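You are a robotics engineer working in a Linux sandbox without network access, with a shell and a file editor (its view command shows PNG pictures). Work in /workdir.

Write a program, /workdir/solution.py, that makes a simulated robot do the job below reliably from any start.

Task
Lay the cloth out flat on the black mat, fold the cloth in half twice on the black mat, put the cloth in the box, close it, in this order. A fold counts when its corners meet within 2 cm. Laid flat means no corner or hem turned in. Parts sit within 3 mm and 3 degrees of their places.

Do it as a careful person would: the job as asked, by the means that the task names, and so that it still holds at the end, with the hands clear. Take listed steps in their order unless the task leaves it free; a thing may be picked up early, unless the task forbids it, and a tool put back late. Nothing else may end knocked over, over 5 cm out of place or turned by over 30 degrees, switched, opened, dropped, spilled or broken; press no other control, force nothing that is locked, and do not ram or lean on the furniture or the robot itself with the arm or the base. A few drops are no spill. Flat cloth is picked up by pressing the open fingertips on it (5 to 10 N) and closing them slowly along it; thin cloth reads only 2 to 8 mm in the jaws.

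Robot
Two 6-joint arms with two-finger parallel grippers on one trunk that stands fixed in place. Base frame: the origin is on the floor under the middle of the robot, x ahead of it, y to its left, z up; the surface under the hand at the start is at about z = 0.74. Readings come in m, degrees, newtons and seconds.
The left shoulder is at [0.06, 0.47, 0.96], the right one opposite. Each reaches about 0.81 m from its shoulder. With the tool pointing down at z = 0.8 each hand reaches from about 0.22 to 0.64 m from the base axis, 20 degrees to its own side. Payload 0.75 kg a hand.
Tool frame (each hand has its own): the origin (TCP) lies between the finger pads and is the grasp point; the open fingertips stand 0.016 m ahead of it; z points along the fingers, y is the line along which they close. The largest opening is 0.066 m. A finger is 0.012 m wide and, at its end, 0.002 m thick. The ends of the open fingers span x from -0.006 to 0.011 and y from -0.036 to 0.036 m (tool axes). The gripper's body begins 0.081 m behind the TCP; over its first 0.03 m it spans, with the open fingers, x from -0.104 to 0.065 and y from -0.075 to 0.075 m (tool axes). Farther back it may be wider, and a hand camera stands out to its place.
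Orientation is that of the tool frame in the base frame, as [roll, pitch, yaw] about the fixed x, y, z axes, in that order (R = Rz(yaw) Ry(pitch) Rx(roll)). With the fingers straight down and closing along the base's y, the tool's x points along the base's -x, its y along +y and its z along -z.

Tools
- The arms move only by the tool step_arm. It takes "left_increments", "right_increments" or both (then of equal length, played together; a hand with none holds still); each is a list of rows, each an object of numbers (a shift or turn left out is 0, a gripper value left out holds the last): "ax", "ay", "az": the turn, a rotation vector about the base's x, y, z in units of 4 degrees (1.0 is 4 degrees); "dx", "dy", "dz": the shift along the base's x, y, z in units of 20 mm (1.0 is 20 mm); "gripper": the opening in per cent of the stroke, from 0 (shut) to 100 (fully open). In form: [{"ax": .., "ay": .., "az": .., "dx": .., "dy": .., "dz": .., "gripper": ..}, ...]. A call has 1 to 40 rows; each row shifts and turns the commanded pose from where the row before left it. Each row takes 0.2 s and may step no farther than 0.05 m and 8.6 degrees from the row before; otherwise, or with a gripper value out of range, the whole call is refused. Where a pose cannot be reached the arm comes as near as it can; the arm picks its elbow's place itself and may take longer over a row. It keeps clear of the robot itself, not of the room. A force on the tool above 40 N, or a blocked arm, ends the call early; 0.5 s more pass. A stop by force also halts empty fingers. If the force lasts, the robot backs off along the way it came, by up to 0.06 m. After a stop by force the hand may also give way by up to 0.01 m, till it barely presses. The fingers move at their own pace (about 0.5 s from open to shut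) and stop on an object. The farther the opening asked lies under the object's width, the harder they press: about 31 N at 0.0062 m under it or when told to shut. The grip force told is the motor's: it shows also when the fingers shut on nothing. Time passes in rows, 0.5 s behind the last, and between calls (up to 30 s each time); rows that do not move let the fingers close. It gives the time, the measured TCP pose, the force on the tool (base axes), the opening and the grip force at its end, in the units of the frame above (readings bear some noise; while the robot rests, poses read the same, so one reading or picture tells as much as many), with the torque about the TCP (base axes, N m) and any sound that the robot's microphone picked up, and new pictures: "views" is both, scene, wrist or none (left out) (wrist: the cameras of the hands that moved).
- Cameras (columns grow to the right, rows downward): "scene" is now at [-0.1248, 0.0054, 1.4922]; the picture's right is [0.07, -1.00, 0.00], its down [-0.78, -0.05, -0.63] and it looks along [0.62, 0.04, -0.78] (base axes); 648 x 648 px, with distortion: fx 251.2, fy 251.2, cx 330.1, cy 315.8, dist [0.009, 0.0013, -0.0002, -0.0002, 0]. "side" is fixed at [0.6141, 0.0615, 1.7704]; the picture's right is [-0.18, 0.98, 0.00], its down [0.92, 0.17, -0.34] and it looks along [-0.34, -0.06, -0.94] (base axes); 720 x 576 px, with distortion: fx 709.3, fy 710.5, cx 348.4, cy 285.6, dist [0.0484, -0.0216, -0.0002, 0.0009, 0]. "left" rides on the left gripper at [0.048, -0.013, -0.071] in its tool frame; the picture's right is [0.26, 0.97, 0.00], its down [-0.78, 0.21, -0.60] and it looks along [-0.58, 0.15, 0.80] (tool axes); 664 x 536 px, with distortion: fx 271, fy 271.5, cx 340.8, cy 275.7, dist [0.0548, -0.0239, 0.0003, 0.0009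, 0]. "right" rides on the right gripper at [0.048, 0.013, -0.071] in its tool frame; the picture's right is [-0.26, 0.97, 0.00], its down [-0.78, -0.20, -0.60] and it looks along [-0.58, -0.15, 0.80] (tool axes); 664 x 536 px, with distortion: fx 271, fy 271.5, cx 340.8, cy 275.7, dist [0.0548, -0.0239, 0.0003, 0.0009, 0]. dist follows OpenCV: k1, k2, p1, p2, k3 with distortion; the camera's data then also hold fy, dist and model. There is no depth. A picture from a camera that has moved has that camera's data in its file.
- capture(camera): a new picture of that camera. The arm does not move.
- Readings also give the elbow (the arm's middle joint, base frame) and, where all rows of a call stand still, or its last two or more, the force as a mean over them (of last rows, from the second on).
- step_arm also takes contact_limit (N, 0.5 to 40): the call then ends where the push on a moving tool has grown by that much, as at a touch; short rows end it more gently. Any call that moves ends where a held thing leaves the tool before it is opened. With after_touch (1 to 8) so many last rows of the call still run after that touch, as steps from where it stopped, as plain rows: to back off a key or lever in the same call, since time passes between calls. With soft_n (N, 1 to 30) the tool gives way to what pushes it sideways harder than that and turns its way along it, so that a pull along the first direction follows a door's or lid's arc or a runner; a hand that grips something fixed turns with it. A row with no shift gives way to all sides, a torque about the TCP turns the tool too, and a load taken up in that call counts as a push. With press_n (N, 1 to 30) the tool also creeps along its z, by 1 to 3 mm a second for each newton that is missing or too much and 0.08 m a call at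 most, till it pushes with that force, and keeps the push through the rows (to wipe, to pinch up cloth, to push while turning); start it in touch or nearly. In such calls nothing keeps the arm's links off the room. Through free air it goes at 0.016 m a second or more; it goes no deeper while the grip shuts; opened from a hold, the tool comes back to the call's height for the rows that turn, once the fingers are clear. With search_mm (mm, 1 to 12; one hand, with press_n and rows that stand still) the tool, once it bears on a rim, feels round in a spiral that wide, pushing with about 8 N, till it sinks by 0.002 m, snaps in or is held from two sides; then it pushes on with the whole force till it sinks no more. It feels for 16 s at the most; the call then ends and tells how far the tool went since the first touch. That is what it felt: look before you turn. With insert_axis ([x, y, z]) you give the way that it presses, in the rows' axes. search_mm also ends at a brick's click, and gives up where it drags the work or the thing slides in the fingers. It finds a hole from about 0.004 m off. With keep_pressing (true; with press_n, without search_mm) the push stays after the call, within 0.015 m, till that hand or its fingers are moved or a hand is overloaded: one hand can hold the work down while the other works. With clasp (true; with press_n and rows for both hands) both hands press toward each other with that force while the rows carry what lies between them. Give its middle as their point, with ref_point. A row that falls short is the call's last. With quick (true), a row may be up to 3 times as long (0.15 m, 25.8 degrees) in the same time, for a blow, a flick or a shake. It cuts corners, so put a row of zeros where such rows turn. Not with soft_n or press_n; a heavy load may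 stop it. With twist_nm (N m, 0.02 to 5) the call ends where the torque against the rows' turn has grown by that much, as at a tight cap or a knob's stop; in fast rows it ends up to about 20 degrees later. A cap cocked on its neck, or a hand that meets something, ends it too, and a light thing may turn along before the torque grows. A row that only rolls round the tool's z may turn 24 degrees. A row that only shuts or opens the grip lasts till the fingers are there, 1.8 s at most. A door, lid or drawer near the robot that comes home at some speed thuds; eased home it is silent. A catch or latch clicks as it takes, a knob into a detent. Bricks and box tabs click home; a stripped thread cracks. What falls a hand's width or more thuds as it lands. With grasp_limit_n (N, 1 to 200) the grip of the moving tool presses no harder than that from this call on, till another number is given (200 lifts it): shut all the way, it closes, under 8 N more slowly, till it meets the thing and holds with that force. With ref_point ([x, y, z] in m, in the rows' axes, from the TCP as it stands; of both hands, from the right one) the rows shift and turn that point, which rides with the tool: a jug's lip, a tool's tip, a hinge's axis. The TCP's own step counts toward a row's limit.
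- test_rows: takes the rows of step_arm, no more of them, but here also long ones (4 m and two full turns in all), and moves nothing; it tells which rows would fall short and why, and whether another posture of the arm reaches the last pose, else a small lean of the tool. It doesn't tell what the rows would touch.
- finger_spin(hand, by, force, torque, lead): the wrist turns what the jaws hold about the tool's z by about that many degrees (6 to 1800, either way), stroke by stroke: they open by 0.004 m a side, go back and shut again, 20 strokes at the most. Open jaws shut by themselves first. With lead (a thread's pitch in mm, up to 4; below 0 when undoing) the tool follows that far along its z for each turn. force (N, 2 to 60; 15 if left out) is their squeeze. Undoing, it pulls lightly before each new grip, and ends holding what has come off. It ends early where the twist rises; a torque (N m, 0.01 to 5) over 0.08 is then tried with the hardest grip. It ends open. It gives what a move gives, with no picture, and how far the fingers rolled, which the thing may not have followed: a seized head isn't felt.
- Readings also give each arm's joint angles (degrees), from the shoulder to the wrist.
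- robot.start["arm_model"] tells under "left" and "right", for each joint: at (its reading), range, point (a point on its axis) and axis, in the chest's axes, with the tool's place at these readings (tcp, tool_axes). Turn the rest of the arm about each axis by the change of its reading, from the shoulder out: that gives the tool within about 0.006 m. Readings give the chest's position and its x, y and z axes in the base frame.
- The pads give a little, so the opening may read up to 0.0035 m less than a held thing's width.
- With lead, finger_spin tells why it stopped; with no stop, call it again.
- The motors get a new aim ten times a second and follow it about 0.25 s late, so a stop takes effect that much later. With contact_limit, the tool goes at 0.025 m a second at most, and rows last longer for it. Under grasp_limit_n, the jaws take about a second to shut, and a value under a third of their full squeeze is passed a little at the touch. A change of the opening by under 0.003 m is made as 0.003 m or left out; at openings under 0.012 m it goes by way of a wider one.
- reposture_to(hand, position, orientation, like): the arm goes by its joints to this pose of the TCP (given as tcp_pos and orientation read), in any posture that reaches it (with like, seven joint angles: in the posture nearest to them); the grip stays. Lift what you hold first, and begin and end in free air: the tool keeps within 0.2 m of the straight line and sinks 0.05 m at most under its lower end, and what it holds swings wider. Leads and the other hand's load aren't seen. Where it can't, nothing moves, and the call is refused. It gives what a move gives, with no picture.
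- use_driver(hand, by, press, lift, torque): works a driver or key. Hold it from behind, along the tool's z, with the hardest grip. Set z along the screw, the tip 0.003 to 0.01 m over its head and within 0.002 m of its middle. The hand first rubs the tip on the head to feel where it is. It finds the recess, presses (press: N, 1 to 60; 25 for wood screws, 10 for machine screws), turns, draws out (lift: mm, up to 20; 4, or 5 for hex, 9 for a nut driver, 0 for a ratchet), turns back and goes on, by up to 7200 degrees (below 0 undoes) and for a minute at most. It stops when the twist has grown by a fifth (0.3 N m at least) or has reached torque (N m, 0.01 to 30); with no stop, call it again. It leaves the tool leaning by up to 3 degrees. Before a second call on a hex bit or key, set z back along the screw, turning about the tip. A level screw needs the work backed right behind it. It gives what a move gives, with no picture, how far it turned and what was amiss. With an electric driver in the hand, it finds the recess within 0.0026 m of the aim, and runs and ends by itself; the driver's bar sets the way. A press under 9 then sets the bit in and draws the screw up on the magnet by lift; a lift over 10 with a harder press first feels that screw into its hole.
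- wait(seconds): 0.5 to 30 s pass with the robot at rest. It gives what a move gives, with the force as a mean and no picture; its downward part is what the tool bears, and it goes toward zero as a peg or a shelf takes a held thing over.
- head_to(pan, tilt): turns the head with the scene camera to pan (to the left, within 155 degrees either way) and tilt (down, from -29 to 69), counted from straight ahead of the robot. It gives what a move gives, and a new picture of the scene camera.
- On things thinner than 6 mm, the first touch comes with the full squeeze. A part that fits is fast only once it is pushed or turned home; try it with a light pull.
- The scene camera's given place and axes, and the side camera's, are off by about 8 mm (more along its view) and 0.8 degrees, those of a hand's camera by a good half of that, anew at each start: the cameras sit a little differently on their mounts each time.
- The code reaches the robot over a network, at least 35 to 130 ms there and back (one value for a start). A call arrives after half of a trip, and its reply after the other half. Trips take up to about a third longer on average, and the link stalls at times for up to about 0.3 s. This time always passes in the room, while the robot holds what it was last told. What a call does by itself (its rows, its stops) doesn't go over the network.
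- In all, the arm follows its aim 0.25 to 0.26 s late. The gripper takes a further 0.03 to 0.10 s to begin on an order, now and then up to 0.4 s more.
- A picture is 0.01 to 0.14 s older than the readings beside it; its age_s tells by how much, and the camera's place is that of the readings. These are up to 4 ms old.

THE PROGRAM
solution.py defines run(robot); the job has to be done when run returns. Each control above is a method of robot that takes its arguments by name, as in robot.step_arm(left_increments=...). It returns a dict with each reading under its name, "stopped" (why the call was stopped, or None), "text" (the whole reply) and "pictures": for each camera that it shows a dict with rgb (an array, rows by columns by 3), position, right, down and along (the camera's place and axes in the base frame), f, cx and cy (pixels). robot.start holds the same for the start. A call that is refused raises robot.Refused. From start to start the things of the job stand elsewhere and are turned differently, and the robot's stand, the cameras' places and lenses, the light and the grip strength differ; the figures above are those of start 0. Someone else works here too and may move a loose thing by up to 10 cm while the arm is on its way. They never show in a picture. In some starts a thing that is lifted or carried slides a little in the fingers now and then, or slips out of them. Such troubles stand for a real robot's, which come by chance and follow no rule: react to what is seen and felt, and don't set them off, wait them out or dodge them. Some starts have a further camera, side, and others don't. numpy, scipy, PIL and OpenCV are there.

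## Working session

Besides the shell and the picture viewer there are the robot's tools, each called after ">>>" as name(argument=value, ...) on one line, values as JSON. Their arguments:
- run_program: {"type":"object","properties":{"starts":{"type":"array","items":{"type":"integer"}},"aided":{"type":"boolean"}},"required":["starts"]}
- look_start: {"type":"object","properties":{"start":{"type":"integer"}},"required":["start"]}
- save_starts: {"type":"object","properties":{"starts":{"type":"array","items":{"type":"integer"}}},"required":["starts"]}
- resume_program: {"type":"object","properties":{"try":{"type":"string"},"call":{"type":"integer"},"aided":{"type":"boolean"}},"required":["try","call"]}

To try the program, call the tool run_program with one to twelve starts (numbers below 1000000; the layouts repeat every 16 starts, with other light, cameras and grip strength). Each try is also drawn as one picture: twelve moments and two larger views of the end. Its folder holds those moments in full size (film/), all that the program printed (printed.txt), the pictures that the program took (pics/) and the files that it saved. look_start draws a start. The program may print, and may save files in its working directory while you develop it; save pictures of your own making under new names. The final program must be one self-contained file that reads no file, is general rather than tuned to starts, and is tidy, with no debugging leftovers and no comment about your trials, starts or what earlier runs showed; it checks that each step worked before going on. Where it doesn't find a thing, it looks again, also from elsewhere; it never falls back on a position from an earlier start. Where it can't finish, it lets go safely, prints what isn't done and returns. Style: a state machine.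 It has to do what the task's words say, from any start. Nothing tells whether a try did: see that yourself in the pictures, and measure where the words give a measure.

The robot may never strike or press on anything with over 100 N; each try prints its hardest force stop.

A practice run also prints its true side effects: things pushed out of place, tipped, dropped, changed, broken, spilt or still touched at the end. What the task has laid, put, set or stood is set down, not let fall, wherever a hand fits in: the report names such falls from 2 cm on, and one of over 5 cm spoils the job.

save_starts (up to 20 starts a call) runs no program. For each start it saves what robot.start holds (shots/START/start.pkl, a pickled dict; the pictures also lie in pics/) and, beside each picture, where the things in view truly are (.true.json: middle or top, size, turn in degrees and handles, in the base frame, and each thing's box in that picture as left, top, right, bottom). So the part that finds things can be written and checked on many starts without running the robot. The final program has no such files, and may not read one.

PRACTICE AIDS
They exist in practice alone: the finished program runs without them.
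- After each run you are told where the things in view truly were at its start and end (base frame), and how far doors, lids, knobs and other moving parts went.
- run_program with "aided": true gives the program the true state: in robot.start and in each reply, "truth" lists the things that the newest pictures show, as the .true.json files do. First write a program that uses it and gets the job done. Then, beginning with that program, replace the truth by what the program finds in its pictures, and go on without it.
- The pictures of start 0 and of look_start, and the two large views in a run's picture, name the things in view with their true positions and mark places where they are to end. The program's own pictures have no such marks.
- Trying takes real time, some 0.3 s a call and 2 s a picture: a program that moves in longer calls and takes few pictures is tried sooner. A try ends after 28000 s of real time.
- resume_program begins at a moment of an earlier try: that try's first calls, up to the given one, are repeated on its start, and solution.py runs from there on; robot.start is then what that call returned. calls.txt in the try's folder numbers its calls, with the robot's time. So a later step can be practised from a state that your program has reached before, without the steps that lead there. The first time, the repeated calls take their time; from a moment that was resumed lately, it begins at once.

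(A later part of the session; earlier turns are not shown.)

```bash
cd /workdir; cat src/d_room.py src/f_hands.py
```

```text
# ---------------------------------------------------------------- room for the hands

def hand_outline():
    """Points on the gripper's rail, motor, camera and wrist, in the tool frame."""
    parts = (((-0.030, 0.028), np.linspace(-0.076, 0.076, 9), (-0.066, -0.105)),
             (np.linspace(-0.108, -0.03, 5), (-0.026, 0.026), (-0.092, -0.14)),
             ((0.035, 0.064), (-0.026, 0.0, 0.026), (-0.060,)),
             ((-0.035, 0.035), (-0.035, 0.035), (-0.16, -0.22)))
    return np.array([(x, y, z) for xs, ys, zs in parts for x in xs for y in ys for z in zs])


class Room:
    """What stands round the cloth, and hand poses that keep clear of it."""
    HAND = hand_outline()
    FIXTURES = (((-0.33, 0.0, 0.0), (0.5, 2.0), 0.835),      # the robot's own stand
                ((1.32, 0.0, 0.0), (0.5, 2.0), 2.0),         # the wall behind the table
                ((0.5, 1.10, 0.0), (2.0, 0.5), 2.0),         # the wall at its left
                ((0.85, 0.55, 0.0), (0.21, 0.22), 0.89))     # what is stored in their corner

    def __init__(self, rig):
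        self.rig = rig
        self.places = {}

    def obstacles(self, without=()):
        solids = list(self.FIXTURES)
        if "box" in self.places and "box" not in without:
            solids.append((self.places["box"], (BOX_HALF, BOX_HALF), TABLE + BOX_HEIGHT))
        if "lid" in self.places and "lid" not in without:
            solids.append((self.places["lid"], (BOX_HALF, BOX_HALF), TABLE + LID_PLATE[1]))
            solids.append((self.places["lid"], (0.03, 0.009), TABLE + LID_HEIGHT))
        return solids

    def gaps(self, points, without=()):
        """Distance of each point from the nearest obstacle; below zero inside it."""
        gaps = []
        for place, half, top in self.obstacles(without):
            u = direction(place[2])
            d = points[:, :2] - np.asarray(place[:2])
            out = np.c_[np.abs(d @ u) - half[0], np.abs(d @ across(u)) - half[1], points[:, 2] - top]
            gaps.append(np.linalg.norm(np.maximum(out, 0), axis=1) + np.minimum(out.max(1), 0))
        return np.min(gaps, axis=0)

    def floor_gaps(self, points, without=()):
        """The same for points (x, y) on the mat."""
        points = np.asarray(points, float).reshape(-1, 2)
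        return self.gaps(np.c_[points, np.full(len(points), TABLE - 1.0)], without)

    def clearance(self, p, R, opening=0.0, without=()):
        body = p + self.HAND @ R.T
        fingers = p + np.vstack([finger_points(opening, 1), finger_points(opening, -1)]) @ R.T
        return min(self.gaps(np.vstack([body, fingers]), without).min(), body[:, 2].min() - TABLE)

    def grips(self, side, point, closing, opening, leeway=0, height=TABLE, without=()):
        """Ways to set both fingertips down round this point, the easiest first.

        They close along the heading `closing`, give or take `leeway` degrees.
        """
        arm, found = self.rig.arms[side], []
        ahead = self.natural(side, point, None)
        for off in range(-leeway, leeway + 1, 15):
            for flip in (0.0, 180.0):
                line = ahead + wrap(closing + off + flip - ahead)
                for lean in range(-42, 43, 6):
                    tip = at_height(point, height + 0.007 * abs(math.sin(math.radians(lean))))
                    pose = with_tip(tip, hand_axes(line, lean))
                    if min(arm.margin(*raised(pose, rise)) for rise in (0.0, 0.06)) > 2.5 and self.clearance(*pose, opening, without) > 0.006:
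                        found.append(Grip(side, pose, line, opening, abs(lean) + 0.6 * abs(off) + abs(line - ahead) / 15))
        return sorted(found, key=lambda grip: grip.cost)

    def together(self, lefts, rights, gap):
        """The easiest two of these grips that leave room for each other, or None."""
        if not (lefts and rights):
            return None
        lefts, rights = lefts[:40], rights[:40]
        spaces = self.rig.spaces([grip.pose for grip in lefts], [grip.pose for grip in rights])
        costs = np.where(spaces > gap, np.hypot.outer([grip.cost for grip in lefts], [grip.cost for grip in rights]), np.inf)
        a, b = np.unravel_index(costs.argmin(), costs.shape)
        return [lefts[a], rights[b]] if np.isfinite(costs[a, b]) else None

    def strain(self, poses, without=()):
        """By how many degrees and millimetres these poses come too near to each limit."""
        arms, broken = self.rig.arms, []
        for side, pose in poses.items():
            broken += arms[side].strain(*pose) + [1000 * (0.009 - self.clearance(*pose, without=without))]
        left, right = ([poses.get(side, (arms[side].p, arms[side].R))] for side in SIDES)
        return np.maximum(broken + [1000 * (0.014 - self.rig.spaces(left, right)[0, 0])], 0.0)

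    def bend(self, wanted, last, without=()):
        """Poses with the fingertips where they are wanted, turned no more than reach and room demand."""
        def poses(x):
            return {side: with_tip(tip_of(wanted[side]), turn(w) @ last[side][1]) for side, w in zip(wanted, x.reshape(-1, 3))}

        def errors(x):
            trial = poses(x)
            turns = [turn_vector(trial[side][1] @ wanted[side][1].T) for side in wanted]
            return np.r_[np.ravel(turns), 0.7 * x, 20.0 * self.strain(trial, without)]

        x = np.ravel([turn_vector(wanted[side][1] @ last[side][1].T) for side in wanted])
        if np.abs(x).max() > 15.0 or self.strain(wanted, without).any():
            x = least_squares(errors, np.zeros(len(x)), x_scale=10.0, ftol=1e-3, max_nfev=25).x
        if self.strain(poses(x), without).max() > 3.0:
            raise Trouble("the hands have no room or reach")
        return poses(x)

    def above(self, poses):
        """Free poses a hand's width over these."""
        return self.bend({side: raised(pose, 0.105) for side, pose in poses.items()}, poses)

    def natural(self, side, point, closing):
        """Of the two headings along a closing line, the one that turns the wrist less."""
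        ahead = heading(np.asarray(point)[:2] - self.rig.arms[side].shoulder[:2]) + 90.0
        return ahead if closing is None else ahead + wrap(closing - ahead, 180.0)


def lean_of(pose):
    return math.degrees(math.acos(min(1.0, -pose[1][2, 2])))


def raised(pose, height):
    return pose[0] + UP * height, pose[1]


def moved(pose, shift):
    return pose[0] + at_height(shift, 0.0), pose[1]


def tip_of(pose):
    return pose[0] + pose[1] @ [0.002, 0.0, TIP]


def with_tip(tip, R):
    return tip - R @ [0.002, 0.0, TIP], R


class Grip:
    """Where and how one hand sets its open fingers down."""

    def __init__(self, side, pose, closing, opening, cost):
        self.side, self.pose, self.closing, self.opening, self.cost = side, pose, closing, opening, cost


# ---------------------------------------------------------------- handling cloth

class Hands:
    """Pinches, carries, stretches and lays cloth."""
    PRESS = 11.0              # newtons on the mat during a pinch
    TILT = 0.7                # degrees by which the finger that irons is raised over the one that holds
    HELD = 0.0009             # least opening with cloth in the jaws

    def __init__(self, rig, room):
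        self.rig, self.room, self.arms = rig, room, rig.arms

    def pose(self, side):
        return self.arms[side].p.copy(), self.arms[side].R.copy()

    def tip(self, side):
        return tip_of(self.pose(side))

    def holds(self, side):
        return self.HELD < self.arms[side].opening < 0.02

    def span(self):
        return norm(self.tip("left") - self.tip("right"))

    def touch_down(self, poses, force=PRESS):
        """Sets the fingertips on what lies under them, in steps that all lead downwards, and presses."""
        for height in (0.017, 0.009):
            if any(self.arms[side].p[2] > pose[0][2] + height - 0.004 for side, pose in poses.items()):
                self.rig.go({side: raised(pose, height) for side, pose in poses.items()}, step=0.012)
        falling = dict(poses)
        for height in (0.001, -0.003, -0.007, -0.011):
            self.rig.go({side: raised(pose, height) for side, pose in falling.items()}, step=0.005, contact=True)
            falling = {side: pose for side, pose in falling.items() if self.arms[side].p[2] < pose[0][2] + height + 0.0025}
            if not falling:
                break
        self.press(poses, force)

    def press(self, sides, force=PRESS):
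        """Presses the fingertips down where they are."""
        for _ in range(4):
            heights = {side: self.arms[side].p[2] for side in sides}
            for side in sides:
                self.arms[side].goal = self.arms[side].q.copy()
            self.rig.play({side: [(self.arms[side].goal, None, force)] * 2 for side in sides}, contact=True)
            if max(heights[side] - self.arms[side].p[2] for side in sides) < 0.0012:
                break

    def rub(self, paths, force=PRESS):
        """Follows paths of (pose, opening) pressed on the mat; what the hands lag is added to their aim."""
        extra = {side: UP * (self.arms[side].p[2] - path[0][0][0][2]) for side, path in paths.items()}
        length = len(next(iter(paths.values())))
        for first in range(1, length + 4, 4):
            parts = {side: path[first:first + 4] or path[-1:] * 2 for side, path in paths.items()}
            rows = {side: [(self.arms[side].joints_for(p + extra[side], R), opening, force) for (p, R), opening in part]
                    for side, part in parts.items()}
            for _ in range(4):
                if self.rig.play(rows, contact=True):
                    break
                rows = {side: part[-1:] * 2 for side, part in rows.items()}
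            for side, part in parts.items():
                lag = extra[side][:2] + (part[-1][0][0] - self.arms[side].p)[:2]
                extra[side][:2] = lag * min(1.0, 0.02 / max(norm(lag), 1e-9))

    def approach(self, grips):
        """Brings the open fingers over their places; hands close together come in from outside."""
        poses = {grip.side: grip.pose for grip in grips}
        outward = {side: np.zeros(2) for side in poses}
        if len(grips) == 2 and norm(grips[0].pose[0] - grips[1].pose[0]) < 0.27:
            outward = {side: unit(pose[0] - self.arms[side].shoulder)[:2] * -0.05 for side, pose in poses.items()}
        high = self.room.bend({side: raised(moved(pose, outward[side]), 0.12) for side, pose in poses.items()}, poses)
        self.rig.swing(high, {grip.side: grip.opening for grip in grips}, rest=0)
        self.rig.go({side: raised(pose, 0.05) for side, pose in poses.items()})

    def shut(self, sides):
        """Shuts the pressed fingers slowly, and goes on where cloth that shifts in the jaws has stopped the robot."""
        for _ in range(3):
            steps = {side: self.arms[side].opening * np.array([0.8, 0.55, 0.3, 0.0]) for side in sides}
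            if self.rig.play({side: [(self.arms[side].goal, opening * (opening > 0.012), self.PRESS) for opening in steps[side]]
                              for side in sides}, contact=True):
                break

    def gather(self, grips, lift):
        """From over their places, shuts the fingers on the cloth and lifts it."""
        poses = {grip.side: grip.pose for grip in grips}
        self.touch_down(poses)
        log('  LANDED', {k: ((self.arms[k].p - p[0]) * 1000).round(1) for k, p in poses.items()})  #dev
        self.shut(poses)
        self.keep_going({side: [raised(pose, lift)] for side, pose in poses.items()}, step=0.01)
        log('  PINCH', {g.side: (self.arms[g.side].opening, round(lean_of(g.pose))) for g in grips})  #dev

    def pinch(self, grips, lift=0.014, tries=1):
        """Takes the cloth with these grips; a hand that misses tries again. True if every hand holds."""
        for attempt in range(tries):
            if attempt:
                self.rig.swing({grip.side: raised(grip.pose, 0.028) for grip in grips}, {grip.side: grip.opening for grip in grips}, rest=3)
            self.gather(grips, lift)
            grips = [grip for grip in grips if not self.holds(grip.side)]
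            if not grips:
                return True
        return False

    def drag(self, poses, shifts, force, openings=(None, None)):
        """Draws the pressed fingertips along."""
        count = max(4, math.ceil(max(map(norm, shifts.values())) / 0.006))
        self.rub({side: [(moved(poses[side], shift * t), openings[0] and openings[0] + (openings[1] - openings[0]) * t)
                         for t in np.linspace(0, 1, count + 1)] for side, shift in shifts.items()}, force)

    def shove(self, shifts, force):
        """Draws the pressed fingertips along until they have truly gone this far."""
        starts = {side: self.pose(side) for side in shifts}
        aims = {side: np.zeros(2) for side in shifts}
        for _ in range(20):
            lacks = {side: shift - (self.arms[side].p - starts[side][0])[:2] for side, shift in shifts.items()}
            lacks = {side: lack for side, lack in lacks.items() if lack @ unit(shifts[side]) > 0.0012}
            if not lacks:
                break
            for side, lack in lacks.items():
                aims[side] = aims[side] + lack * min(1.0, 0.007 / norm(lack))
            self.rig.play({side: [(self.arms[side].joints_for(*moved(starts[side], aims[side])), None, force)] for side in lacks}, contact=True)

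    def iron(self, corners, reach=0.058, tug=0.003):
        """Flattens corners = {side: (point, outward)}: one finger holds the cloth down while the other slides out over the tip."""
        wide, grips = STROKE - 0.002, {}
        for side, (point, out) in corners.items():
            options = self.room.grips(side, point - out * (reach - wide / 2), heading(out), wide, leeway=15)
            if options:
                grips[side] = options[0]
        if not grips:
            return
        outs = {side: direction(grip.closing) * np.sign(direction(grip.closing) @ corners[side][1]) for side, grip in grips.items()}
        ends = {side: with_tip(tip_of(grip.pose), turn(at_height(across(outs[side]), 0.0) * -self.TILT) @ grip.pose[1]) for side, grip in grips.items()}
        poses = {side: moved(pose, -outs[side] * (wide - 0.012) / 2) for side, pose in ends.items()}
        self.rig.park([side for side in SIDES if side not in grips])
        self.approach([Grip(side, pose, None, 0.012, 0.0) for side, pose in poses.items()])
        self.touch_down(poses, 9.0)
        shifts = {side: (ends[side][0] - poses[side][0])[:2] for side in poses}
        goals = {side: self.arms[side].p[:2] + shifts[side] + outs[side] * tug for side in poses}
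        self.drag(poses, shifts, 9.0, (0.012, wide))
        for side in poses: JOB.wide(side, 'ironed')  #dev
        lacks = {side: (goals[side] - self.arms[side].p[:2]) @ outs[side] for side in poses}
        log('  IRON', {k: (round(g.closing), round(lean_of(g.pose)), round(1000 * lacks[k], 1)) for k, g in grips.items()})  #dev
        self.shove({side: outs[side] * lack for side, lack in lacks.items() if lack > 0.001}, 9.0)
        self.lift_off(list(poses))

    def keep_going(self, routes, **options):
        """Follows the routes, and takes them up again where a stop was only cloth shifting."""
        for _ in range(5):
            if self.rig.follow(routes, **options) or not self.rig.slipped():
                break
            offs = np.sum([[norm(p - self.arms[side].p) + 0.003 * norm(turn_vector(R @ self.arms[side].R.T)) for p, R in route]
                           for side, route in routes.items()], axis=0)
            routes = {side: route[min(int(offs.argmin()) + 1, len(route) - 1):] for side, route in routes.items()}

    def plan(self, ways, step=0.022, without=(), start=None):
        """Poses along ways = {side: [(fingertips, heading of the closing line)]}, as upright as may be."""
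        last = start or {side: self.arms[side].pose_at(self.arms[side].goal) for side in ways}
        before, routes = dict(last), {side: [] for side in ways}
        for leg in zip(*ways.values()):
            after = {side: with_tip(np.asarray(tip, float), hand_axes(closing)) for side, (tip, closing) in zip(ways, leg)}
            moves = {side: (tip_of(after[side]) - tip_of(before[side]), turn_vector(after[side][1] @ before[side][1].T)) for side in ways}
            count = math.ceil(max(max(norm(d) / step, norm(w) / 6.0, 1.0) for d, w in moves.values()))
            for t in np.arange(1, count + 1) / count:
                last = self.room.bend({side: with_tip(tip_of(before[side]) + d * t, turn(w * t) @ before[side][1])
                                       for side, (d, w) in moves.items()}, last, without)
                for side in ways:
                    routes[side].append(last[side])
            before = after
        return routes

    def carry(self, ways, step=0.022, without=(), **options):
        self.keep_going(self.plan(ways, step, without), step=0.04, twist=7.5, **options)

    def closing(self, side):
        return heading(self.arms[side].R[:, 1])

    def stretch(self, limit):
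        """Moves the hands apart until the cloth holds them back; returns their distance."""
        poses = {side: self.arms[side].pose_at(self.arms[side].goal) for side in SIDES}
        along = unit(poses["left"][0] - poses["right"][0])
        lags, pulled = [], 0.0
        while self.span() < limit and pulled < 0.3 and all(map(self.holds, SIDES)):
            pulled += 0.016
            self.rig.go({side: (p + along * SIGN[side] * pulled / 2, R) for side, (p, R) in poses.items()}, contact=True)
            lags.append(pulled - self.span())
            if self.rig.stopped or lags[-1] - min(lags) > 0.008:
                break
        return self.span()

    def set_down(self, sides):
        """Lowers the hands until what they hold rests on something."""
        drop = min(self.tip(side)[2] for side in sides) - TABLE - 0.012
        poses = {side: self.pose(side) for side in sides}
        if drop > 0.0:
            low = self.room.bend({side: raised(pose, -drop) for side, pose in poses.items()}, poses, without=("box", "lid"))
            self.rig.go(low, step=0.01, contact=True, contact_limit=12)

    def let_go(self, sides, opening=0.04):
        self.rig.play({side: [(self.arms[side].goal, opening * t, 0.0) for t in (0.3, 0.6, 1, 1)] for side in sides})
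        self.lift_off(sides)

    def lift_off(self, sides):
        poses = {side: self.pose(side) for side in sides}
        high = self.room.above(poses)
        self.keep_going({side: [raised(pose, 0.03), high[side]] for side, pose in poses.items()}, step=0.02, rest=0)
```

```bash
cd /workdir; cat src/e_sight.py src/g_spread.py
```

```text
# ---------------------------------------------------------------- the cloth in pictures

def yellowness(view):
    """Above zero on the cloth, below zero elsewhere."""
    if not hasattr(view, "yellow"):
        red, green, blue = cv2.GaussianBlur(balanced(view), (0, 0), 0.7).transpose(2, 0, 1)
        strength = red - blue - 0.25 * red - 0.28
        hue = 8.0 * (green - blue - 0.6 * (red - blue))
        view.yellow = np.clip(np.minimum(strength, hue), -0.5, 0.5)
    return view.yellow


class Outline:
    """The cloth's outline on the mat: what every view that sees a spot takes for cloth."""
    CELL = 0.002
    ORIGIN = np.array([0.14, -0.64])
    SHAPE = (360, 630)

    def __init__(self, views, height=0.002):
        cells = np.indices(self.SHAPE).reshape(2, -1).T
        points = np.c_[self.ORIGIN + cells * self.CELL, np.full(len(cells), TABLE + height)]
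        score = np.full(len(cells), np.inf)
        for view in views:
            values, seen = sample(view, yellowness(view), points)
            score = np.where(seen, np.minimum(score, values), score)
        self.views = views
        self.seen = np.isfinite(score).reshape(self.SHAPE)
        mask = ndimage.binary_closing(self.seen & (score.reshape(self.SHAPE) > 0), iterations=1)
        labels, count = ndimage.label(mask)
        self.mask = ndimage.binary_fill_holes(labels == 1 + np.argmax(np.bincount(labels.ravel(), minlength=2)[1:]))
        self.area = float(self.mask.sum()) * self.CELL ** 2
        self.points = self.ORIGIN + np.argwhere(self.mask) * self.CELL
        self.middle = self.points.mean(0) if self.area else None
        self.rim = self.trace_rim() if self.area else None

    def cells(self, points):
        return tuple(np.clip(np.round((points - self.ORIGIN) / self.CELL).astype(int), 0, np.array(self.SHAPE) - 1).T)

    def seen_at(self, points):
        return self.seen[self.cells(points)]

    def covers(self, points):
        return self.mask[self.cells(points)]

    def trace_rim(self):
        """The outline as points one cell apart, counter-clockwise."""
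        rim = max(cv2.findContours(self.mask.astype(np.uint8), cv2.RETR_EXTERNAL, cv2.CHAIN_APPROX_NONE)[0], key=len)
        rim = ndimage.gaussian_filter1d(self.ORIGIN + rim[:, 0, ::-1] * self.CELL, 1.0, axis=0, mode="wrap")
        closed = np.vstack([rim, rim[:1]])
        way = np.r_[0, np.cumsum(np.linalg.norm(np.diff(closed, axis=0), axis=1))]
        steps = np.arange(0, max(way[-1], self.CELL), self.CELL)
        rim = np.c_[np.interp(steps, way, closed[:, 0]), np.interp(steps, way, closed[:, 1])]
        return rim if (rim[:, 0] * np.roll(rim[:, 1], -1) - rim[:, 1] * np.roll(rim[:, 0], -1)).sum() > 0 else rim[::-1]

    def angles(self, span):
        """The inner angle at each rim point between the points `span` before and behind it."""
        k = round(span / self.CELL)
        ahead, back = np.roll(self.rim, -k, axis=0) - self.rim, np.roll(self.rim, k, axis=0) - self.rim
        start = np.degrees(np.arctan2(ahead[:, 1], ahead[:, 0]))
        angle = (np.degrees(np.arctan2(back[:, 1], back[:, 0])) - start) % 360
        return angle, start + angle / 2

    def tips(self):
        """Places where the outline sticks out, each with how little it looks like a free corner."""
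        (fine, _), (middle, inward), (wide, _) = self.angles(0.010), self.angles(0.026), self.angles(0.046)
        sharp = 0.6 * fine + 0.4 * middle
        found = []
        for i in np.flatnonzero((sharp == ndimage.minimum_filter1d(sharp, 25, mode="wrap")) & (middle < 150)):
            bow = 0.0
            for way in (1, -1):
                side = self.rim[(i + way * np.arange(2, 24)) % len(self.rim)]
                bow += np.abs((side - side[0]) @ across(unit(side[-1] - side[0]))).max()
            doubt = abs(middle[i] - 88) / 25 + abs(wide[i] - 85) / 30 + max(0.0, fine[i] - 105) / 15 + bow / 0.008
            found.append(Tip(i, self.rim[i], -direction(inward[i]), doubt))
        return sorted(found, key=lambda tip: tip.doubt)

    def corners(self):
        """Where the lines of the four edges meet: near left, near right, far right, far left."""
        corners = cv2.boxPoints(cv2.minAreaRect(self.points.astype(np.float32))).astype(float)
        for reach in (0.03, 0.012, 0.006):
            lines = []
            for a, b in zip(corners, np.roll(corners, -1, axis=0)):
                u = unit(b - a)
                share = (self.rim - a) @ u / max(norm(b - a), 1e-6)
                edge = self.rim[(np.abs(share - 0.5) < 0.35) & (np.abs((self.rim - a) @ across(u)) < reach)]
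                line = cv2.fitLine(edge.astype(np.float32), cv2.DIST_HUBER, 0.002, 1e-4, 1e-4).ravel() if len(edge) > 5 else np.r_[u, a]
                lines.append(line.astype(float) if abs(line[:2] @ u) > 0.9 else np.r_[u, a])
            corners = np.array([a[2:] + a[:2] * np.linalg.lstsq(np.c_[a[:2], -b[:2]], b[2:] - a[2:], rcond=None)[0][0]
                                for a, b in zip(np.roll(lines, 1, axis=0), lines)])
        if across(corners[1] - corners[0]) @ (corners[2] - corners[1]) < 0:
            corners = corners[::-1]
        return np.roll(corners, -int(np.argmin((corners + np.roll(corners, -1, axis=0))[:, 0])), axis=0)


class Square:
    """An outline measured as a four-sided shape."""

    def __init__(self, outline):
        self.corners = corners = outline.corners()
        self.middle = corners.mean(0)
        self.sides = np.linalg.norm(np.roll(corners, -1, axis=0) - corners, axis=1)         # near, right, far, left
        self.outward = np.array([unit(unit(c - a) + unit(c - b)) for a, c, b in zip(np.roll(corners, 1, axis=0), corners, np.roll(corners, -1, axis=0))])
        self.skew = abs(norm(corners[0] - corners[2]) - norm(corners[1] - corners[3]))
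        self.share = outline.area / CLOTH ** 2
        self.blunt = np.array([np.linalg.norm(outline.rim - corner, axis=1).min() for corner in corners])
        ring = corners.astype(np.float32)
        inner = outline.rim[np.linalg.norm(outline.rim[:, None] - corners, axis=2).min(1) > 0.05]
        self.ragged = max((abs(cv2.pointPolygonTest(ring, tuple(map(float, point)), True)) for point in inner[::2]), default=1.0)
        log('SQUARE', (self.sides * 1000).round(), 'skew %.0f share %.3f ragged %.0f' % (self.skew * 1000, self.share, self.ragged * 1000), 'blunt', (self.blunt * 1000).round())  #dev

    def unevenness(self):
        """Up to 1 for a cloth that lies flat, with no corner or hem turned in."""
        return max((1.005 - self.share) / 0.035, (CLOTH - self.sides.min()) / 0.013, self.skew / 0.016,
                   self.ragged / 0.012, self.blunt.max() / 0.015)

    def strip_error(self):
        """By how much the corners miss each other if this is the cloth folded once, its hems near."""
        if not 0.45 < self.share < 0.56 or self.sides[0] < 0.29:
            return math.inf
        return math.hypot(max(0.0, self.sides[0] - CLOTH), 2 * max(0.0, self.sides[1::2].max() - CLOTH / 2 - 0.003))

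    def packet_error(self):
        """The same for the cloth folded twice."""
        if not 0.21 < self.share < 0.31:
            return math.inf
        return 2 * math.hypot(*(max(0.0, self.sides[k::2].max() - CLOTH / 2 - 0.002) for k in (0, 1)))


class Tip:
    """A place where the outline sticks out."""

    def __init__(self, index, point, outward, doubt):
        self.index, self.point, self.outward, self.doubt = index, point, outward, doubt


# ---------------------------------------------------------------- looking round

class Eyes:
    """Takes the cameras to where they see a thing, and keeps the room's places up to date."""
    HEAD = (0.0, 45.0)

    def __init__(self, rig, room):
        self.rig, self.room = rig, room
        self.excess = {}          # how much higher than expected box and lid seemed when they were last found

    def viewpoint(self, side, target, distance, roll=0.0, least=0, beyond=-1.0):
        """The most upright free pose that shows the target from at least `beyond` to the hand's own side."""
        for lean in range(least, 70, 4):
            pose = self.rig.viewpoint(side, target, distance, lean, roll)
            if self.rig.arms[side].margin(*pose) > 2.0 and self.room.clearance(*pose) > 0.02 and pose[0][1] * SIGN[side] > beyond:
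                return pose
        return None

    def views_from(self, poses):
        poses = {side: pose for side, pose in poses.items() if pose}
        if poses:
            self.rig.swing(poses, rest=2)
        return [self.rig.look(side) for side in poses]

    def turn_head(self, pan, tilt):
        self.rig.take(self.rig.robot.head_to(pan=pan, tilt=tilt))

    def lookouts(self):
        """Views of the whole table: from the head first, then from elsewhere."""
        self.rig.park(opening=0.0)
        yield self.rig.look("scene")
        for pan in (25.0, -25.0):
            self.turn_head(pan, self.HEAD[1] + 8.0)
            view = self.rig.look("scene")
            self.turn_head(*self.HEAD)
            yield view
        for y in (0.35, 0.12):
            yield from self.views_from({side: self.viewpoint(side, at_height((0.48, y * SIGN[side]), TABLE), 0.45, beyond=0.12) for side in SIDES})

    def search(self, kind, foot=TABLE):
        """Rough place of the lid or the box."""
        for view in self.lookouts():
            place = search_block(view, kind, foot)
            if place is not None:
                place, agreeing = fit_place([view], kind, place, (8, 4) if view.q is None else (30, 12, 5), foot)
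                if agreeing:
                    return place
        raise Trouble("the %s is nowhere to be seen" % kind)

    def survey(self):
        """Finds box and lid, and calibrates arms and cameras on their outlines."""
        rig = self.rig
        self.turn_head(*self.HEAD)
        for _ in range(3):
            places = {kind: self.search(kind) for kind in NEAREST_HAND}
            targets = {side: at_height(places[kind], TABLE + 0.02) for kind, side in NEAREST_HAND.items()}
            kinds = {side: kind for kind, side in NEAREST_HAND.items()}
            scene = rig.look("scene")
            sightings = [(kind, scene) for kind in places]
            for distance, lean, roll in ((0.42, 35, 0), (0.34, 20, 65), (0.30, -8, 40), (0.36, 5, -20), (0.33, 20, -70), (0.27, 10, 0)):
                poses = {side: self.viewpoint(side, targets[side], distance, roll * SIGN[side], lean) for side in SIDES}
                sightings += [(kinds[view.name], view) for view in self.views_from(poses)]
            for side in SIDES:
                rig.park()
                for distance, roll in ((0.36, 0), (0.32, 50), (0.32, -50)):
                    pose = self.viewpoint(side, targets[OTHER[side]], distance, roll)
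                    sightings += [(kinds[OTHER[side]], view) for view in self.views_from({side: pose})]
            rig.park()
            places, agrees = calibrate(rig, sightings, places)
            log('SURVEY', places, np.array(agrees) * 1)  #dev
            own = [[agree for (kind, view), agree in zip(sightings, agrees) if view.name == side and kind == kinds[side]] for side in SIDES]
            if all(agrees[:2]) and all(len(flags) >= 4 and sum(flags) >= len(flags) - 1 for flags in own):
                self.room.places = places
                return
        raise Trouble("the cameras do not agree on box and lid")

    def find(self, kind, side, foot=TABLE):
        """Place of the lid (with its handle's heading) or the box, as this hand's camera sees it."""
        place = self.room.places[kind]
        for attempt in range(4):
            if attempt:
                place = self.search(kind, foot)
            self.rig.park([OTHER[side]])
            views = []
            for distance, roll in ((0.33, 40.0), (0.30, -30.0)):
                views += self.views_from({side: self.viewpoint(side, at_height(place, foot + 0.02), distance, roll + 10.0 * attempt)})
            if not views:
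                continue
            place, agreeing = fit_place(views, kind, place, (16, 7, 4), foot)
            log('FIND', kind, side, place, agreeing)  #dev
            if agreeing >= 38 * len(views):
                if kind == "lid":
                    place[2] = handle_heading(views, place, foot)
                self.room.places[kind] = place
                self.excess[kind] = fit_height(views, kind, place, foot)
                log('  HEIGHT', kind, round(1000 * self.excess[kind], 1))  #dev
                return place
        raise Trouble("the %s cannot be made out" % kind)

    def watch(self, view):
        """Notices in a view of the head where box or lid have been moved."""
        for kind, place in self.room.places.items():
            if view.q is None and fit_place([view], kind, place, (4,))[1] < 25:
                found = search_block(view, kind)
                log('WATCH', kind, place, found)  #dev
                if found is not None:
                    found, agreeing = fit_place([view], kind, found, (8, 4))
                    self.room.places[kind] = found if agreeing >= 20 else place

    def glance(self):
        """Takes the hands out of the way and brings the places of box and lid up to date."""
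        self.watch(next(self.lookouts()))

    def lid_on_box(self):
        """Whether the head sees the lid on top of the box, seated or not."""
        view, box = next(self.lookouts()), self.room.places["box"]
        place = search_block(view, "lid", TABLE + SEAT)
        if place is None or norm(place[:2] - box[:2]) > 0.09:
            return False
        self.room.places["lid"] = fit_place([view], "lid", place, (8, 4), TABLE + SEAT)[0]
        return True

    def contents(self):
        """The spots (x, y) of the box's floor that cloth covers, and how much cloth shows at or beyond its rim (square metres)."""
        box, cell = self.room.places["box"], 0.003
        self.rig.park(["right"])
        views = []
        for roll in (40.0, -40.0):
            views += self.views_from({"left": self.viewpoint("left", at_height(box, TABLE + 0.03), 0.42, roll)})
        if not views:
            raise Trouble("the box cannot be looked into")
        grid = np.mgrid[-0.2:0.2:cell, -0.2:0.2:cell].reshape(2, -1).T
        points, radius = box[:2] + grid @ rot_z(box[2])[:2, :2].T, np.abs(grid).max(1)

        def shown(z):
            samples = [sample(view, yellowness(view), np.c_[points, np.full(len(points), z)]) for view in views]
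            return np.any([seen & (values > 0.05) for values, seen in samples], axis=0)

        JOB.box_shot(views)  #dev
        return points[shown(TABLE + 0.008) & (radius < BOX_HALF)], cell ** 2 * (shown(TABLE + BOX_HEIGHT) & (radius > BOX_HALF - 0.007)).sum()

    def cloth(self, height=0.002):
        """The cloth's outline, from two to four views of the hands' cameras."""
        for view in self.lookouts():
            rough = Outline([view], 0.01)
            if rough.area > 0.004:
                self.watch(view)
                break
        else:
            raise Trouble("the cloth is nowhere to be seen")
        low, high = rough.points.min(0), rough.points.max(0)
        middle, reach = (low + high) / 2, max(0.04, (high[0] - low[0]) / 2 - 0.07)
        views = []
        for ahead in (-reach - 0.02, reach - 0.02) if norm(high - low) > 0.26 or rough.area < 0.02 else (-0.05,):
            poses = {}
            for side in SIDES:
                target = at_height(middle + [ahead, 0.03 * SIGN[side]], TABLE)
                roll = 0.8 * heading(target - self.rig.arms[side].shoulder)
                poses[side] = self.viewpoint(side, target, 0.42, roll, beyond=middle[1] * SIGN[side] + 0.11)
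            views += self.views_from(poses)
        outline = Outline(views, height)
        if (outline.seen_at(rough.points)).mean() < 0.99:
            outline = Outline(views + [view], height)
        if outline.area < 0.003:
            raise Trouble("the cloth cannot be made out")
        JOB.record(outline)  #dev
        return outline

# ---------------------------------------------------------------- spreading

class Spreader:
    """Takes the cloth by two corners, lets it hang between the hands and lays it down trailing."""
    LANE = -0.005                 # y of the laid cloth's middle
    NEAR, FAR = 0.275, 0.56       # x of the hands at the end of a lay towards or away from the robot
    DEEP, SHALLOW = (0.018, 0.050), (0.008, 0.042)      # a bite: how far in from the tip, and how wide

    def __init__(self, rig, room, eyes, hands):
        self.rig, self.room, self.eyes, self.hands = rig, room, eyes, hands
        self.held = []            # where the corners that were held last have been laid
        self.missed = False
        self.chance = np.random.default_rng(0)

    def corner_grips(self, side, tip, bite):
        """One finger comes down beyond the tip and draws the cloth against the other."""
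        return self.room.grips(side, tip.point - tip.outward * bite[0], heading(tip.outward), bite[1], leeway=30)

    def choose(self, outline):
        """The tips to take, by hand, and the grips for them; corners that hung free are the safest."""
        tips = outline.tips()[:8]
        wide = outline.area > 0.6 * CLOTH ** 2
        doubts = [tip.doubt + self.chance.normal(0.0, 0.2) + (2.0 if wide else 3.5) * any(norm(tip.point - p) < 0.07 for p in self.held) for tip in tips]
        bite = self.SHALLOW if wide and not self.missed else self.DEEP
        grips = [{side: self.corner_grips(side, tip, bite) for side in SIDES} for tip in tips]
        pairs = []
        for a, left in enumerate(tips):
            for b, right in enumerate(tips):
                gap = norm(left.point - right.point)
                if gap > 0.08 and (left.point - right.point)[1] > -0.3 * gap:
                    short = 50 * max(0.0, 0.29 - gap) if wide else 10 * max(0.0, 0.24 - gap)
                    pairs.append((doubts[a] + doubts[b] + 60 * max(0.0, gap - 0.33) + short, a, b))
        pairs.sort()
        for cost, a, b in pairs:
            both = self.room.together(grips[a]["left"], grips[b]["right"], 0.04)
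            if both and cost < pairs[0][0] + 4.0:
                return {"left": tips[a], "right": tips[b]}, both
        single = [(doubt + options[side][0].cost / 30 - 8.0 * SIGN[side] * (tip.point - outline.middle)[1], k, side)
                  for k, (tip, doubt, options) in enumerate(zip(tips, doubts, grips)) for side in SIDES if options[side]]
        if not single:
            raise Trouble("the cloth is out of reach")
        _, k, side = min(single)
        return {side: tips[k]}, grips[k][side][:1]

    def step(self, outline):
        """One go at opening the cloth further."""
        tips, grips = self.choose(outline)
        JOB.chosen(tips, grips)  #dev
        if len(grips) == 1:
            self.rig.park([OTHER[grips[0].side]])
        self.hands.approach(grips)
        self.missed = not self.hands.pinch(grips, lift=0.02)
        if self.missed:
            self.hands.let_go(list(tips))
        elif len(grips) == 1:
            self.draw_out(grips[0].side)
        else:
            line = tips["left"].point - tips["right"].point
            self.lay(tips, 1.0 if (outline.middle - tips["left"].point) @ across(line) > 0 else -1.0)

    def draw_out(self, side):
        """Draws one held corner to the near side of its own hand."""
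        hands = self.hands
        end = np.array([0.30, self.LANE + 0.16 * SIGN[side]])
        hands.carry({side: [(point, hands.closing(side)) for point in (at_height(hands.tip(side), 0.86), at_height(end, 0.80), at_height(end, 0.755))]})
        hands.let_go([side])
        self.held = []

    def lay(self, tips, way):
        """Lays the cloth with the hands going away from the robot (way 1) or towards it (way -1)."""
        hands = self.hands
        outward = {side: direction(SIGN[side] * (90.0 - 45.0 * way)) for side in SIDES}
        first = {side: hands.closing(side) for side in SIDES}
        twist = {side: wrap(heading(outward[side]) - heading(tips[side].outward)) for side in SIDES}
        closing = {side: first[side] + twist[side] for side in SIDES}
        span = max(min(hands.span(), 0.17), hands.span() - 0.03)
        start, end = 0.42 - 0.05 * way, self.FAR if way > 0 else self.NEAR
        line, middle = hands.tip("left") - hands.tip("right"), (hands.tip("left") + hands.tip("right")) / 2
        ways = {side: [(at_height(hands.tip(side), 0.84), first[side])] for side in SIDES}
        for t in np.linspace(0.25, 1.0, 4):
            point = at_height(middle[:2] + t * (np.array([start, self.LANE]) - middle[:2]), 0.84 + 0.23 * t)
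            half = direction(heading(line) + t * wrap(90.0 - heading(line))) * span / 2
            for side in SIDES:
                ways[side].append((point + at_height(half, 0.0) * SIGN[side], first[side] + twist[side] * t))
        hands.carry(ways)
        span = hands.stretch(0.40)
        JOB.hung(span)  #dev
        span = min(span - 0.010, 0.38)
        way_down = ((0.32, 1.07), (0.29, 1.0), (0.13, 0.83), (0.04, 0.775), (0.0, 0.752))
        hands.carry({side: [((end - way * back, self.LANE + SIGN[side] * span / 2, z), closing[side]) for back, z in way_down] for side in SIDES})
        self.held = [hands.tip(side)[:2] for side in SIDES]
        hands.let_go(SIDES)
```

```bash
cd /workdir; cat src/h_fold.py src/i_job.py src/z_run.py
```

```text
# ---------------------------------------------------------------- folding

class Folder:
    """Folds by lifting the fold line and laying the two halves down together, their corners trailing."""
    HANG = 0.92               # height of the fingertips while the halves hang free
    OPENING = 0.052
    LEAN = 22                 # of the fingers that take two hems at once
    HEEL = np.array([0.008, 0.0, TIP])      # the edge of the fingertips that then touches
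    LAYER = 0.0012            # thickness of the cloth
    FIRST_WAY = ((0.005, 0.890), (0.125, 0.860), (0.215, 0.79), (0.24, 0.765), (0.25, 0.753))       # distance gone and height
    SECOND_WAY = ((0.005, 0.892), (0.13, 0.860), (0.22, 0.79), (0.245, 0.765), (0.255, 0.753))

    def __init__(self, rig, room, hands):
        self.rig, self.room, self.hands = rig, room, hands

    def lay(self, start, way, descent, line):
        """Carries the held fold line to `start`, turns it to the heading `line` and lays it down along `way`."""
        hands = self.hands
        tips = {side: hands.tip(side)[:2] for side in SIDES}
        middle = (tips["left"] + tips["right"]) / 2
        tips = {side: tip + unit(tip - middle) * 0.002 for side, tip in tips.items()}
        twist = wrap(line - heading(tips["left"] - tips["right"]))
        course = [(middle, 0.80, 0.0), (middle, self.HANG, 0.0), (start, self.HANG, twist)]
        course += [(start + way * gone, z, twist) for gone, z in descent]
        ways = {side: [(at_height(point, z) + rot_z(angle) @ at_height(tips[side] - middle, 0.0), hands.closing(side) + angle)
                       for point, z, angle in course] for side in SIDES}
        hands.carry({side: points[:3] for side, points in ways.items()}, step=0.015, rest=2)
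        JOB.truth('hang %s' % [self.rig.arms[k].opening for k in SIDES]); JOB.side_shot('hang')  #dev
        hands.carry({side: points[3:] for side, points in ways.items()}, step=0.015, rest=2)
        JOB.truth('laid %s' % [self.rig.arms[k].opening for k in SIDES])  #dev
        hands.let_go(SIDES)

    def once(self, square):
        """Folds the flat cloth across the middle of its left and right hems."""
        corners = square.corners
        middles = {"left": (corners[0] + corners[3]) / 2, "right": (corners[1] + corners[2]) / 2}
        line = unit(middles["left"] - middles["right"])
        grips = self.room.together(*[self.room.grips(side, middles[side] - SIGN[side] * line * 0.010, heading(across(line)), self.OPENING)
                                     for side in SIDES], 0.04)
        if not grips:
            raise Trouble("the hems are out of reach")
        self.hands.approach(grips)
        if self.hands.pinch(grips, tries=3):
            self.lay(np.array([0.218, -0.025]), direction(0.0), self.FIRST_WAY, 90.0)
        else:
            self.hands.let_go(SIDES)

    def heel_pose(self, point, line):
        R = hand_axes(heading(across(line)), self.LEAN)
        return at_height(point, TABLE + 0.002) - R @ self.HEEL, R

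    def feel(self, point, line, within):
        """Sets the heel of the left fingers down on this point, to within so much along the line; returns its height."""
        arm, aim = self.rig.arms["left"], point
        for _ in range(3):
            if self.hands.tip("left")[2] < TABLE + 0.02:
                self.rig.go({"left": raised(self.hands.pose("left"), 0.03)})
            self.hands.touch_down({"left": self.heel_pose(aim, line)})
            heel = arm.p + arm.R @ self.HEEL
            miss = heel[:2] - point
            if abs(miss @ line) < within and norm(miss) < within + 0.002:
                break
            aim = aim - 0.5 * miss
        log('  FEEL', (1000 * miss).round(1), round(1000 * (heel[2] - TABLE), 2), arm.force)  #dev
        return heel[2]

    def take_hems(self, hem, line):
        """The left hand takes both layers of the strip at this point of its hems; True if it holds them.

        A pinch gathers only the layer that the fingers rest on. So the upper hem is pushed back a little, and the
        fingers, leaning over it, gather the lower one into a loop that carries the upper one up between them.
        """
        hands, inset = self.hands, 0.0035
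        if self.room.clearance(*self.heel_pose(hem - line * 0.009, line), self.OPENING) < 0.003:
            raise Trouble("there is no room at the hems")
        self.rig.park(["right"])
        hands.approach([Grip("left", self.heel_pose(hem, line), None, self.OPENING, 0.0)])
        mat = self.feel(hem - line * 0.009, line, 0.004)
        layers = round((self.feel(hem + line * 0.006, line, 0.003) - mat) / self.LAYER)
        for push in (0.015 if layers > 1 else 0.009, 0.008, 0.008, 0.010, 0.012):
            self.feel(hem + line * (inset + 0.012), line, 0.005)
            hands.press(["left"], 6.0)
            hands.shove({"left": line * push}, 6.0)
            before = layers  #dev
            layers = round((self.feel(hem + line * inset, line, 0.0016) - mat) / self.LAYER)
            log('  LAYERS', before, layers, inset); JOB.wide('left', 'layers %d' % layers)  #dev
            if layers == 1:
                break
            inset += 0.005 * (layers < 1)
        hands.shut(["left"])
        hands.keep_going({"left": [raised(hands.pose("left"), 0.012)]}, step=0.01)
        log('  HEMS', self.rig.arms['left'].opening); JOB.wide('left', 'held')  #dev
        return hands.holds("left")

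    def take_fold(self, point, line):
        """The right hand comes in low beside the left one and pinches the strip's folded edge; True if it holds it."""
        rig, room, along = self.rig, self.room, across(line)
        tip = at_height(self.hands.tip("left"), TABLE + 0.012)
        lefts = [Grip("left", with_tip(tip, hand_axes(heading(along), lean)), heading(along), 0.0, 0.4 * lean) for lean in range(self.LEAN, 46, 3)]
        lefts = [grip for grip in lefts if rig.arms["left"].margin(*grip.pose) > 3.0 and room.clearance(*grip.pose) > 0.006]
        grips = room.together(lefts, room.grips("right", point - line * 0.006, heading(along), self.OPENING), 0.026)
        if not grips:
            raise Trouble("the folded edge is out of reach")
        left, right = grips
        self.hands.keep_going({"left": [left.pose]}, step=0.01)
        rig.swing({"right": raised(moved(right.pose, -along * 0.10), 0.06)}, self.OPENING, rest=0)
        rig.follow({"right": [raised(moved(right.pose, -along * 0.07), 0.035), raised(right.pose, 0.025)]}, rest=0)
        return self.hands.pinch([right], tries=3)

    def twice(self, outline, square):
        """Folds the strip across the middle of its hems, which are near, and of its folded edge."""
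        along = unit(square.corners[0] + square.corners[3] - square.corners[1] - square.corners[2])
        line = -across(along)
        depths = (outline.rim[np.abs((outline.rim - square.middle) @ along) < 0.03] - square.middle) @ line
        hem, fold = (square.middle + line * np.median(part) for part in (depths[depths < 0], depths[depths > 0]))
        if not self.take_hems(hem, line):
            self.hands.let_go(["left"])
        elif self.take_fold(fold, line) and self.hands.holds("left"):
            self.lay(np.array([(hem[0] + fold[0]) / 2, 0.10]), direction(-90.0), self.SECOND_WAY, 180.0)
        else:
            self.hands.let_go(SIDES)

    def corner_grip(self, square):
        """Brings the left hand, wide open, across the corner where the four corners of the cloth lie."""
        out = square.outward[0]
        grips = self.room.grips("left", square.corners[0] - out * 0.024, heading(across(out)), STROKE, leeway=15)
        if not grips:
            raise Trouble("the folded cloth is out of reach")
        self.rig.park(["right"])
        self.hands.approach(grips[:1])
        return grips[0]

    def herd(self, square):
        """Pushes the four corners together from both sides."""
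        grip = self.corner_grip(square)
        self.hands.touch_down({"left": grip.pose}, 5.0)
        self.hands.drag({"left": grip.pose}, {"left": np.zeros(2)}, 5.0, (STROKE, 0.022))
        self.hands.let_go(["left"], 0.045)

    def stow(self, square):
        """Lifts the folded cloth by its four corners and lays it along a diagonal of the box; False if it was not picked up."""
        hands, out, box = self.hands, square.outward[0], self.room.places["box"]
        if not hands.pinch([self.corner_grip(square)]):
            hands.let_go(["left"])
            return False
        JOB.truth('taken'); JOB.wide('left', 'taken')  #dev
        length = CLOTH / math.sqrt(2) - 0.02
        way = max((direction(box[2] + 45.0 + 90.0 * k) for k in range(4)), key=lambda way: way @ out)
        floor, high = TABLE + 0.004, TABLE + BOX_HEIGHT + length + 0.03
        here, first = hands.tip("left")[:2], hands.closing("left")
        last = first + wrap(heading(way) - heading(out))
        hands.carry({"left": [(at_height(here - out * back, z), first) for back, z in ((0.02, 0.83), (0.09, 0.93), (0.10, high))]
                     + [(at_height(box[:2] - way * 0.07, z), last) for z in (high, floor + length + 0.01)]}, step=0.015, rest=3)
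        JOB.truth('over %s' % self.rig.arms['left'].opening)  #dev
        hands.carry({"left": [(at_height(box[:2] + way * gone, floor + z), last) for gone, z in
                              ((-0.05, length - 0.025), (0.02, 0.11), (0.07, 0.045), (0.085, 0.008))]}, step=0.012, without=("box",))
        JOB.truth('in %s' % self.rig.arms['left'].opening)  #dev
        hands.let_go(["left"], 0.02)
        return True

    def retrieve(self, spots):
        """Pinches the cloth at the most central of these spots in the box and takes it back to the mat."""
        hands, box = self.hands, self.room.places["box"]
        covered = (np.linalg.norm(spots[:, None] - spots[None, ::4], axis=2) < 0.025).sum(1)
        spot = spots[np.argmax(covered / covered.max() - 8.0 * np.linalg.norm(spots - box[:2], axis=1))]
        grips = self.room.grips("left", spot, box[2], 0.05, leeway=45, height=TABLE + 0.004, without=("box",))
        if not grips:
            raise Trouble("the cloth in the box is out of reach")
        hands.approach(grips[:1])
        if hands.pinch(grips[:1], tries=2):
            way = (at_height(spot, 0.90), at_height(spot, 1.08), (0.46, 0.0, 1.08), (0.45, -0.02, 0.95), (0.36, 0.06, 0.755))
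            hands.carry({"left": [(point, hands.closing("left")) for point in way]}, without=("box",))
        hands.let_go(["left"])


# ---------------------------------------------------------------- the job

class Job:
    """The state machine. Each state looks at what there is, does one step if need be, and names the next state."""
    LID_ASIDE, BOX_ASIDE = np.array([0.36, -0.47]), np.array([0.41, 0.39])
    HAND_OVER = np.array([0.305, -0.06])      # where both hands reach the lid
    STEPS = ("lay the cloth out flat", "fold it once", "fold it a second time", "put it in the box", "close the box")
    STATES = {                # state: steps done when it begins, visits allowed, state after trouble
        "survey": (0, 3, "survey"),
        "clear": (0, 16, "clear"),
        "spread": (0, 40, "spread"),
        "fold_once": (1, 8, "spread"),
        "check_strip": (1, 14, "check_strip"),
        "fold_twice": (2, 8, "check_packet"),
        "check_packet": (2, 16, "check_packet"),
        "stow": (3, 6, "check_stowed"),
        "check_stowed": (3, 10, "check_stowed"),
        "return_box": (4, 6, "return_box"),
        "fetch_lid": (4, 14, "fetch_lid"),
        "close": (4, 6, "check_closed"),
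        "check_closed": (4, 9, "check_closed"),
    }

    def __init__(self, robot):
        self.rig = Rig(robot)
        self.room = Room(self.rig)
        self.eyes = Eyes(self.rig, self.room)
        self.hands = Hands(self.rig, self.room)
        self.mover = Mover(self.rig, self.room, self.eyes)
        self.spreader = Spreader(self.rig, self.room, self.eyes, self.hands)
        self.folder = Folder(self.rig, self.room, self.hands)
        self.visits = dict.fromkeys(self.STATES, 0)
        self.home = None          # where the box stood before it was slid aside
        self.outline = self.square = None
        self.herded = False

    def run(self, state="survey"):
        while state != "done":
            done, allowed, fallback = self.STATES[state]
            self.visits[state] += 1
            JOB.enter(self, state)  #dev
            if self.visits[state] > allowed:
                self.make_safe()
                print("Gave up at '%s'. Not done: %s." % (state, ", ".join(self.STEPS[done:])))
                return
            try:
                state = getattr(self, state)()
            except (Trouble, self.rig.robot.Refused) as trouble:
                print("Trouble at '%s': %s" % (state, trouble))
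                log('TROUBLE', state, trouble)  #dev
                self.make_safe()
                state = fallback
        self.rig.park()
        print("The cloth lies folded in the box, and the box is closed.")

    def make_safe(self):
        """Sets down what the hands hold, lets go and takes them out of the way."""
        def attempt(action, *arguments):
            try:
                action(*arguments)
            except (Trouble, self.rig.robot.Refused):
                return False
            return True

        for arm in self.rig.arms.values():
            arm.rebase()
        holding = [side for side in SIDES if self.hands.holds(side)]
        if holding:
            attempt(self.hands.set_down, holding)
        for side in SIDES:
            if side in holding or self.hands.tip(side)[2] < TABLE + 0.12:
                attempt(self.hands.let_go, [side])
        for side in SIDES:
            if not attempt(self.rig.park, [side]):
                attempt(self.rig.unlock, side)

    def look(self):
        self.outline = self.eyes.cloth()
        self.square = Square(self.outline)
        return self.square

    def in_the_way(self):
        """The lid or the box if it stands where the cloth is to be spread, else None."""
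        places = self.room.places
        if square(places["lid"], BOX_HALF)[:, 1].max() > -0.30:
            return "lid"
        return "box" if square(places["box"], BOX_HALF)[:, 1].min() < 0.225 else None

    def patience(self, state, after):
        """Limits are set well inside the task's, and widen towards them once a state has been visited so often."""
        return min(1.5, 1.0 + 0.5 * max(0, self.visits[state] - after) / (2 * after))

    def survey(self):
        self.eyes.survey()
        return "clear"

    def clear(self):
        self.eyes.glance()
        thing = self.in_the_way()
        if thing == "lid":
            self.mover.move_lid("right", [np.r_[self.LID_ASIDE, 90.0 * k] for k in range(4)])
        elif thing == "box":
            stood = self.mover.slide_box(self.BOX_ASIDE)
            self.home = stood if self.home is None else self.home
        return "clear" if thing else "spread"

    def spread(self):
        square = self.look()
        log('UNEVEN %.2f' % square.unevenness()); square.share > 0.85 and corner_report(self.outline, square, 'laid')  #dev
        if self.in_the_way():
            return "clear"
        if square.unevenness() < self.patience("spread", 7):
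            return "fold_once"
        if self.room.floor_gaps(self.outline.middle, without=("lid",))[0] < 0.0:
            return "check_stowed"
        self.spreader.step(self.outline)
        return "spread"

    def fold_once(self):
        self.folder.once(self.square)
        return "check_strip"

    def check_strip(self):
        square = self.look()
        log('STRIP %.0f' % (1000 * square.strip_error()))  #dev
        if square.strip_error() < 0.016 * self.patience("fold_once", 1):
            return "fold_twice"
        self.spreader.held = list(square.corners[2:])
        return "spread"

    def fold_twice(self):
        self.herded = False
        self.folder.twice(self.outline, self.square)
        return "check_packet"

    def check_packet(self):
        square = self.look()
        error = square.packet_error()
        log('PACKET %.0f' % (1000 * error))  #dev
        if error < 0.02 or self.herded and error < 0.03:
            return "stow"
        if error < 0.04 and not self.herded:
            self.herded = True
            self.folder.herd(square)
            return "check_packet"
        self.spreader.held = []
        return "check_strip" if square.share > 0.45 else "spread"

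    def stow(self):
        self.eyes.find("box", "left")
        return "check_stowed" if self.folder.stow(self.square) else "check_packet"

    def check_stowed(self):
        self.eyes.glance()
        spots, over_rim = self.eyes.contents()
        log('CONTENTS', len(spots) * 9e-6, over_rim)  #dev
        if len(spots) < 50:
            return "check_packet"
        if over_rim < 0.0002 and self.visits["stow"]:
            return "return_box"
        self.folder.retrieve(spots)
        return "check_stowed"

    def return_box(self):
        self.eyes.glance()
        if self.home is None or norm(self.room.places["box"][:2] - self.home[:2]) < 0.036:
            return "fetch_lid"
        self.mover.slide_box(self.home[:2], short=0.022)
        return "return_box"

    def fetch_lid(self):
        self.eyes.glance()
        lid = self.room.places["lid"]
        if norm(lid[:2] - self.rig.arms["left"].shoulder[:2]) < norm(self.HAND_OVER - self.rig.arms["left"].shoulder[:2]) + 0.015:
            return "close"
        self.mover.move_lid("right", self.hand_over_places())
        return "fetch_lid"

    def hand_over_places(self):
        return [np.r_[self.HAND_OVER, yaw] for yaw in (90.0, -90.0)]

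    def close(self):
        self.mover.close_box()
        return "check_closed"

    def check_closed(self):
        if not self.eyes.lid_on_box():
            return "fetch_lid"
        lid, box = self.eyes.find("lid", "left", TABLE + SEAT), self.room.places["box"]
        proud = self.eyes.excess["lid"] - self.eyes.excess["box"]
        log('CLOSED?', (lid - box) * [1000, 1000, 1], proud * 1000, JOB.get('box lid'), JOB.get('cloth box'))  #dev
        if proud < 0.003 and norm(lid[:2] - box[:2]) < 0.008 and abs(wrap(lid[2] - box[2], 90.0)) < 3.0:
            return "done"
        self.mover.move_lid("left", self.hand_over_places(), TABLE + SEAT)
        return "check_closed"


def run(robot):
    Job(robot).run()
```

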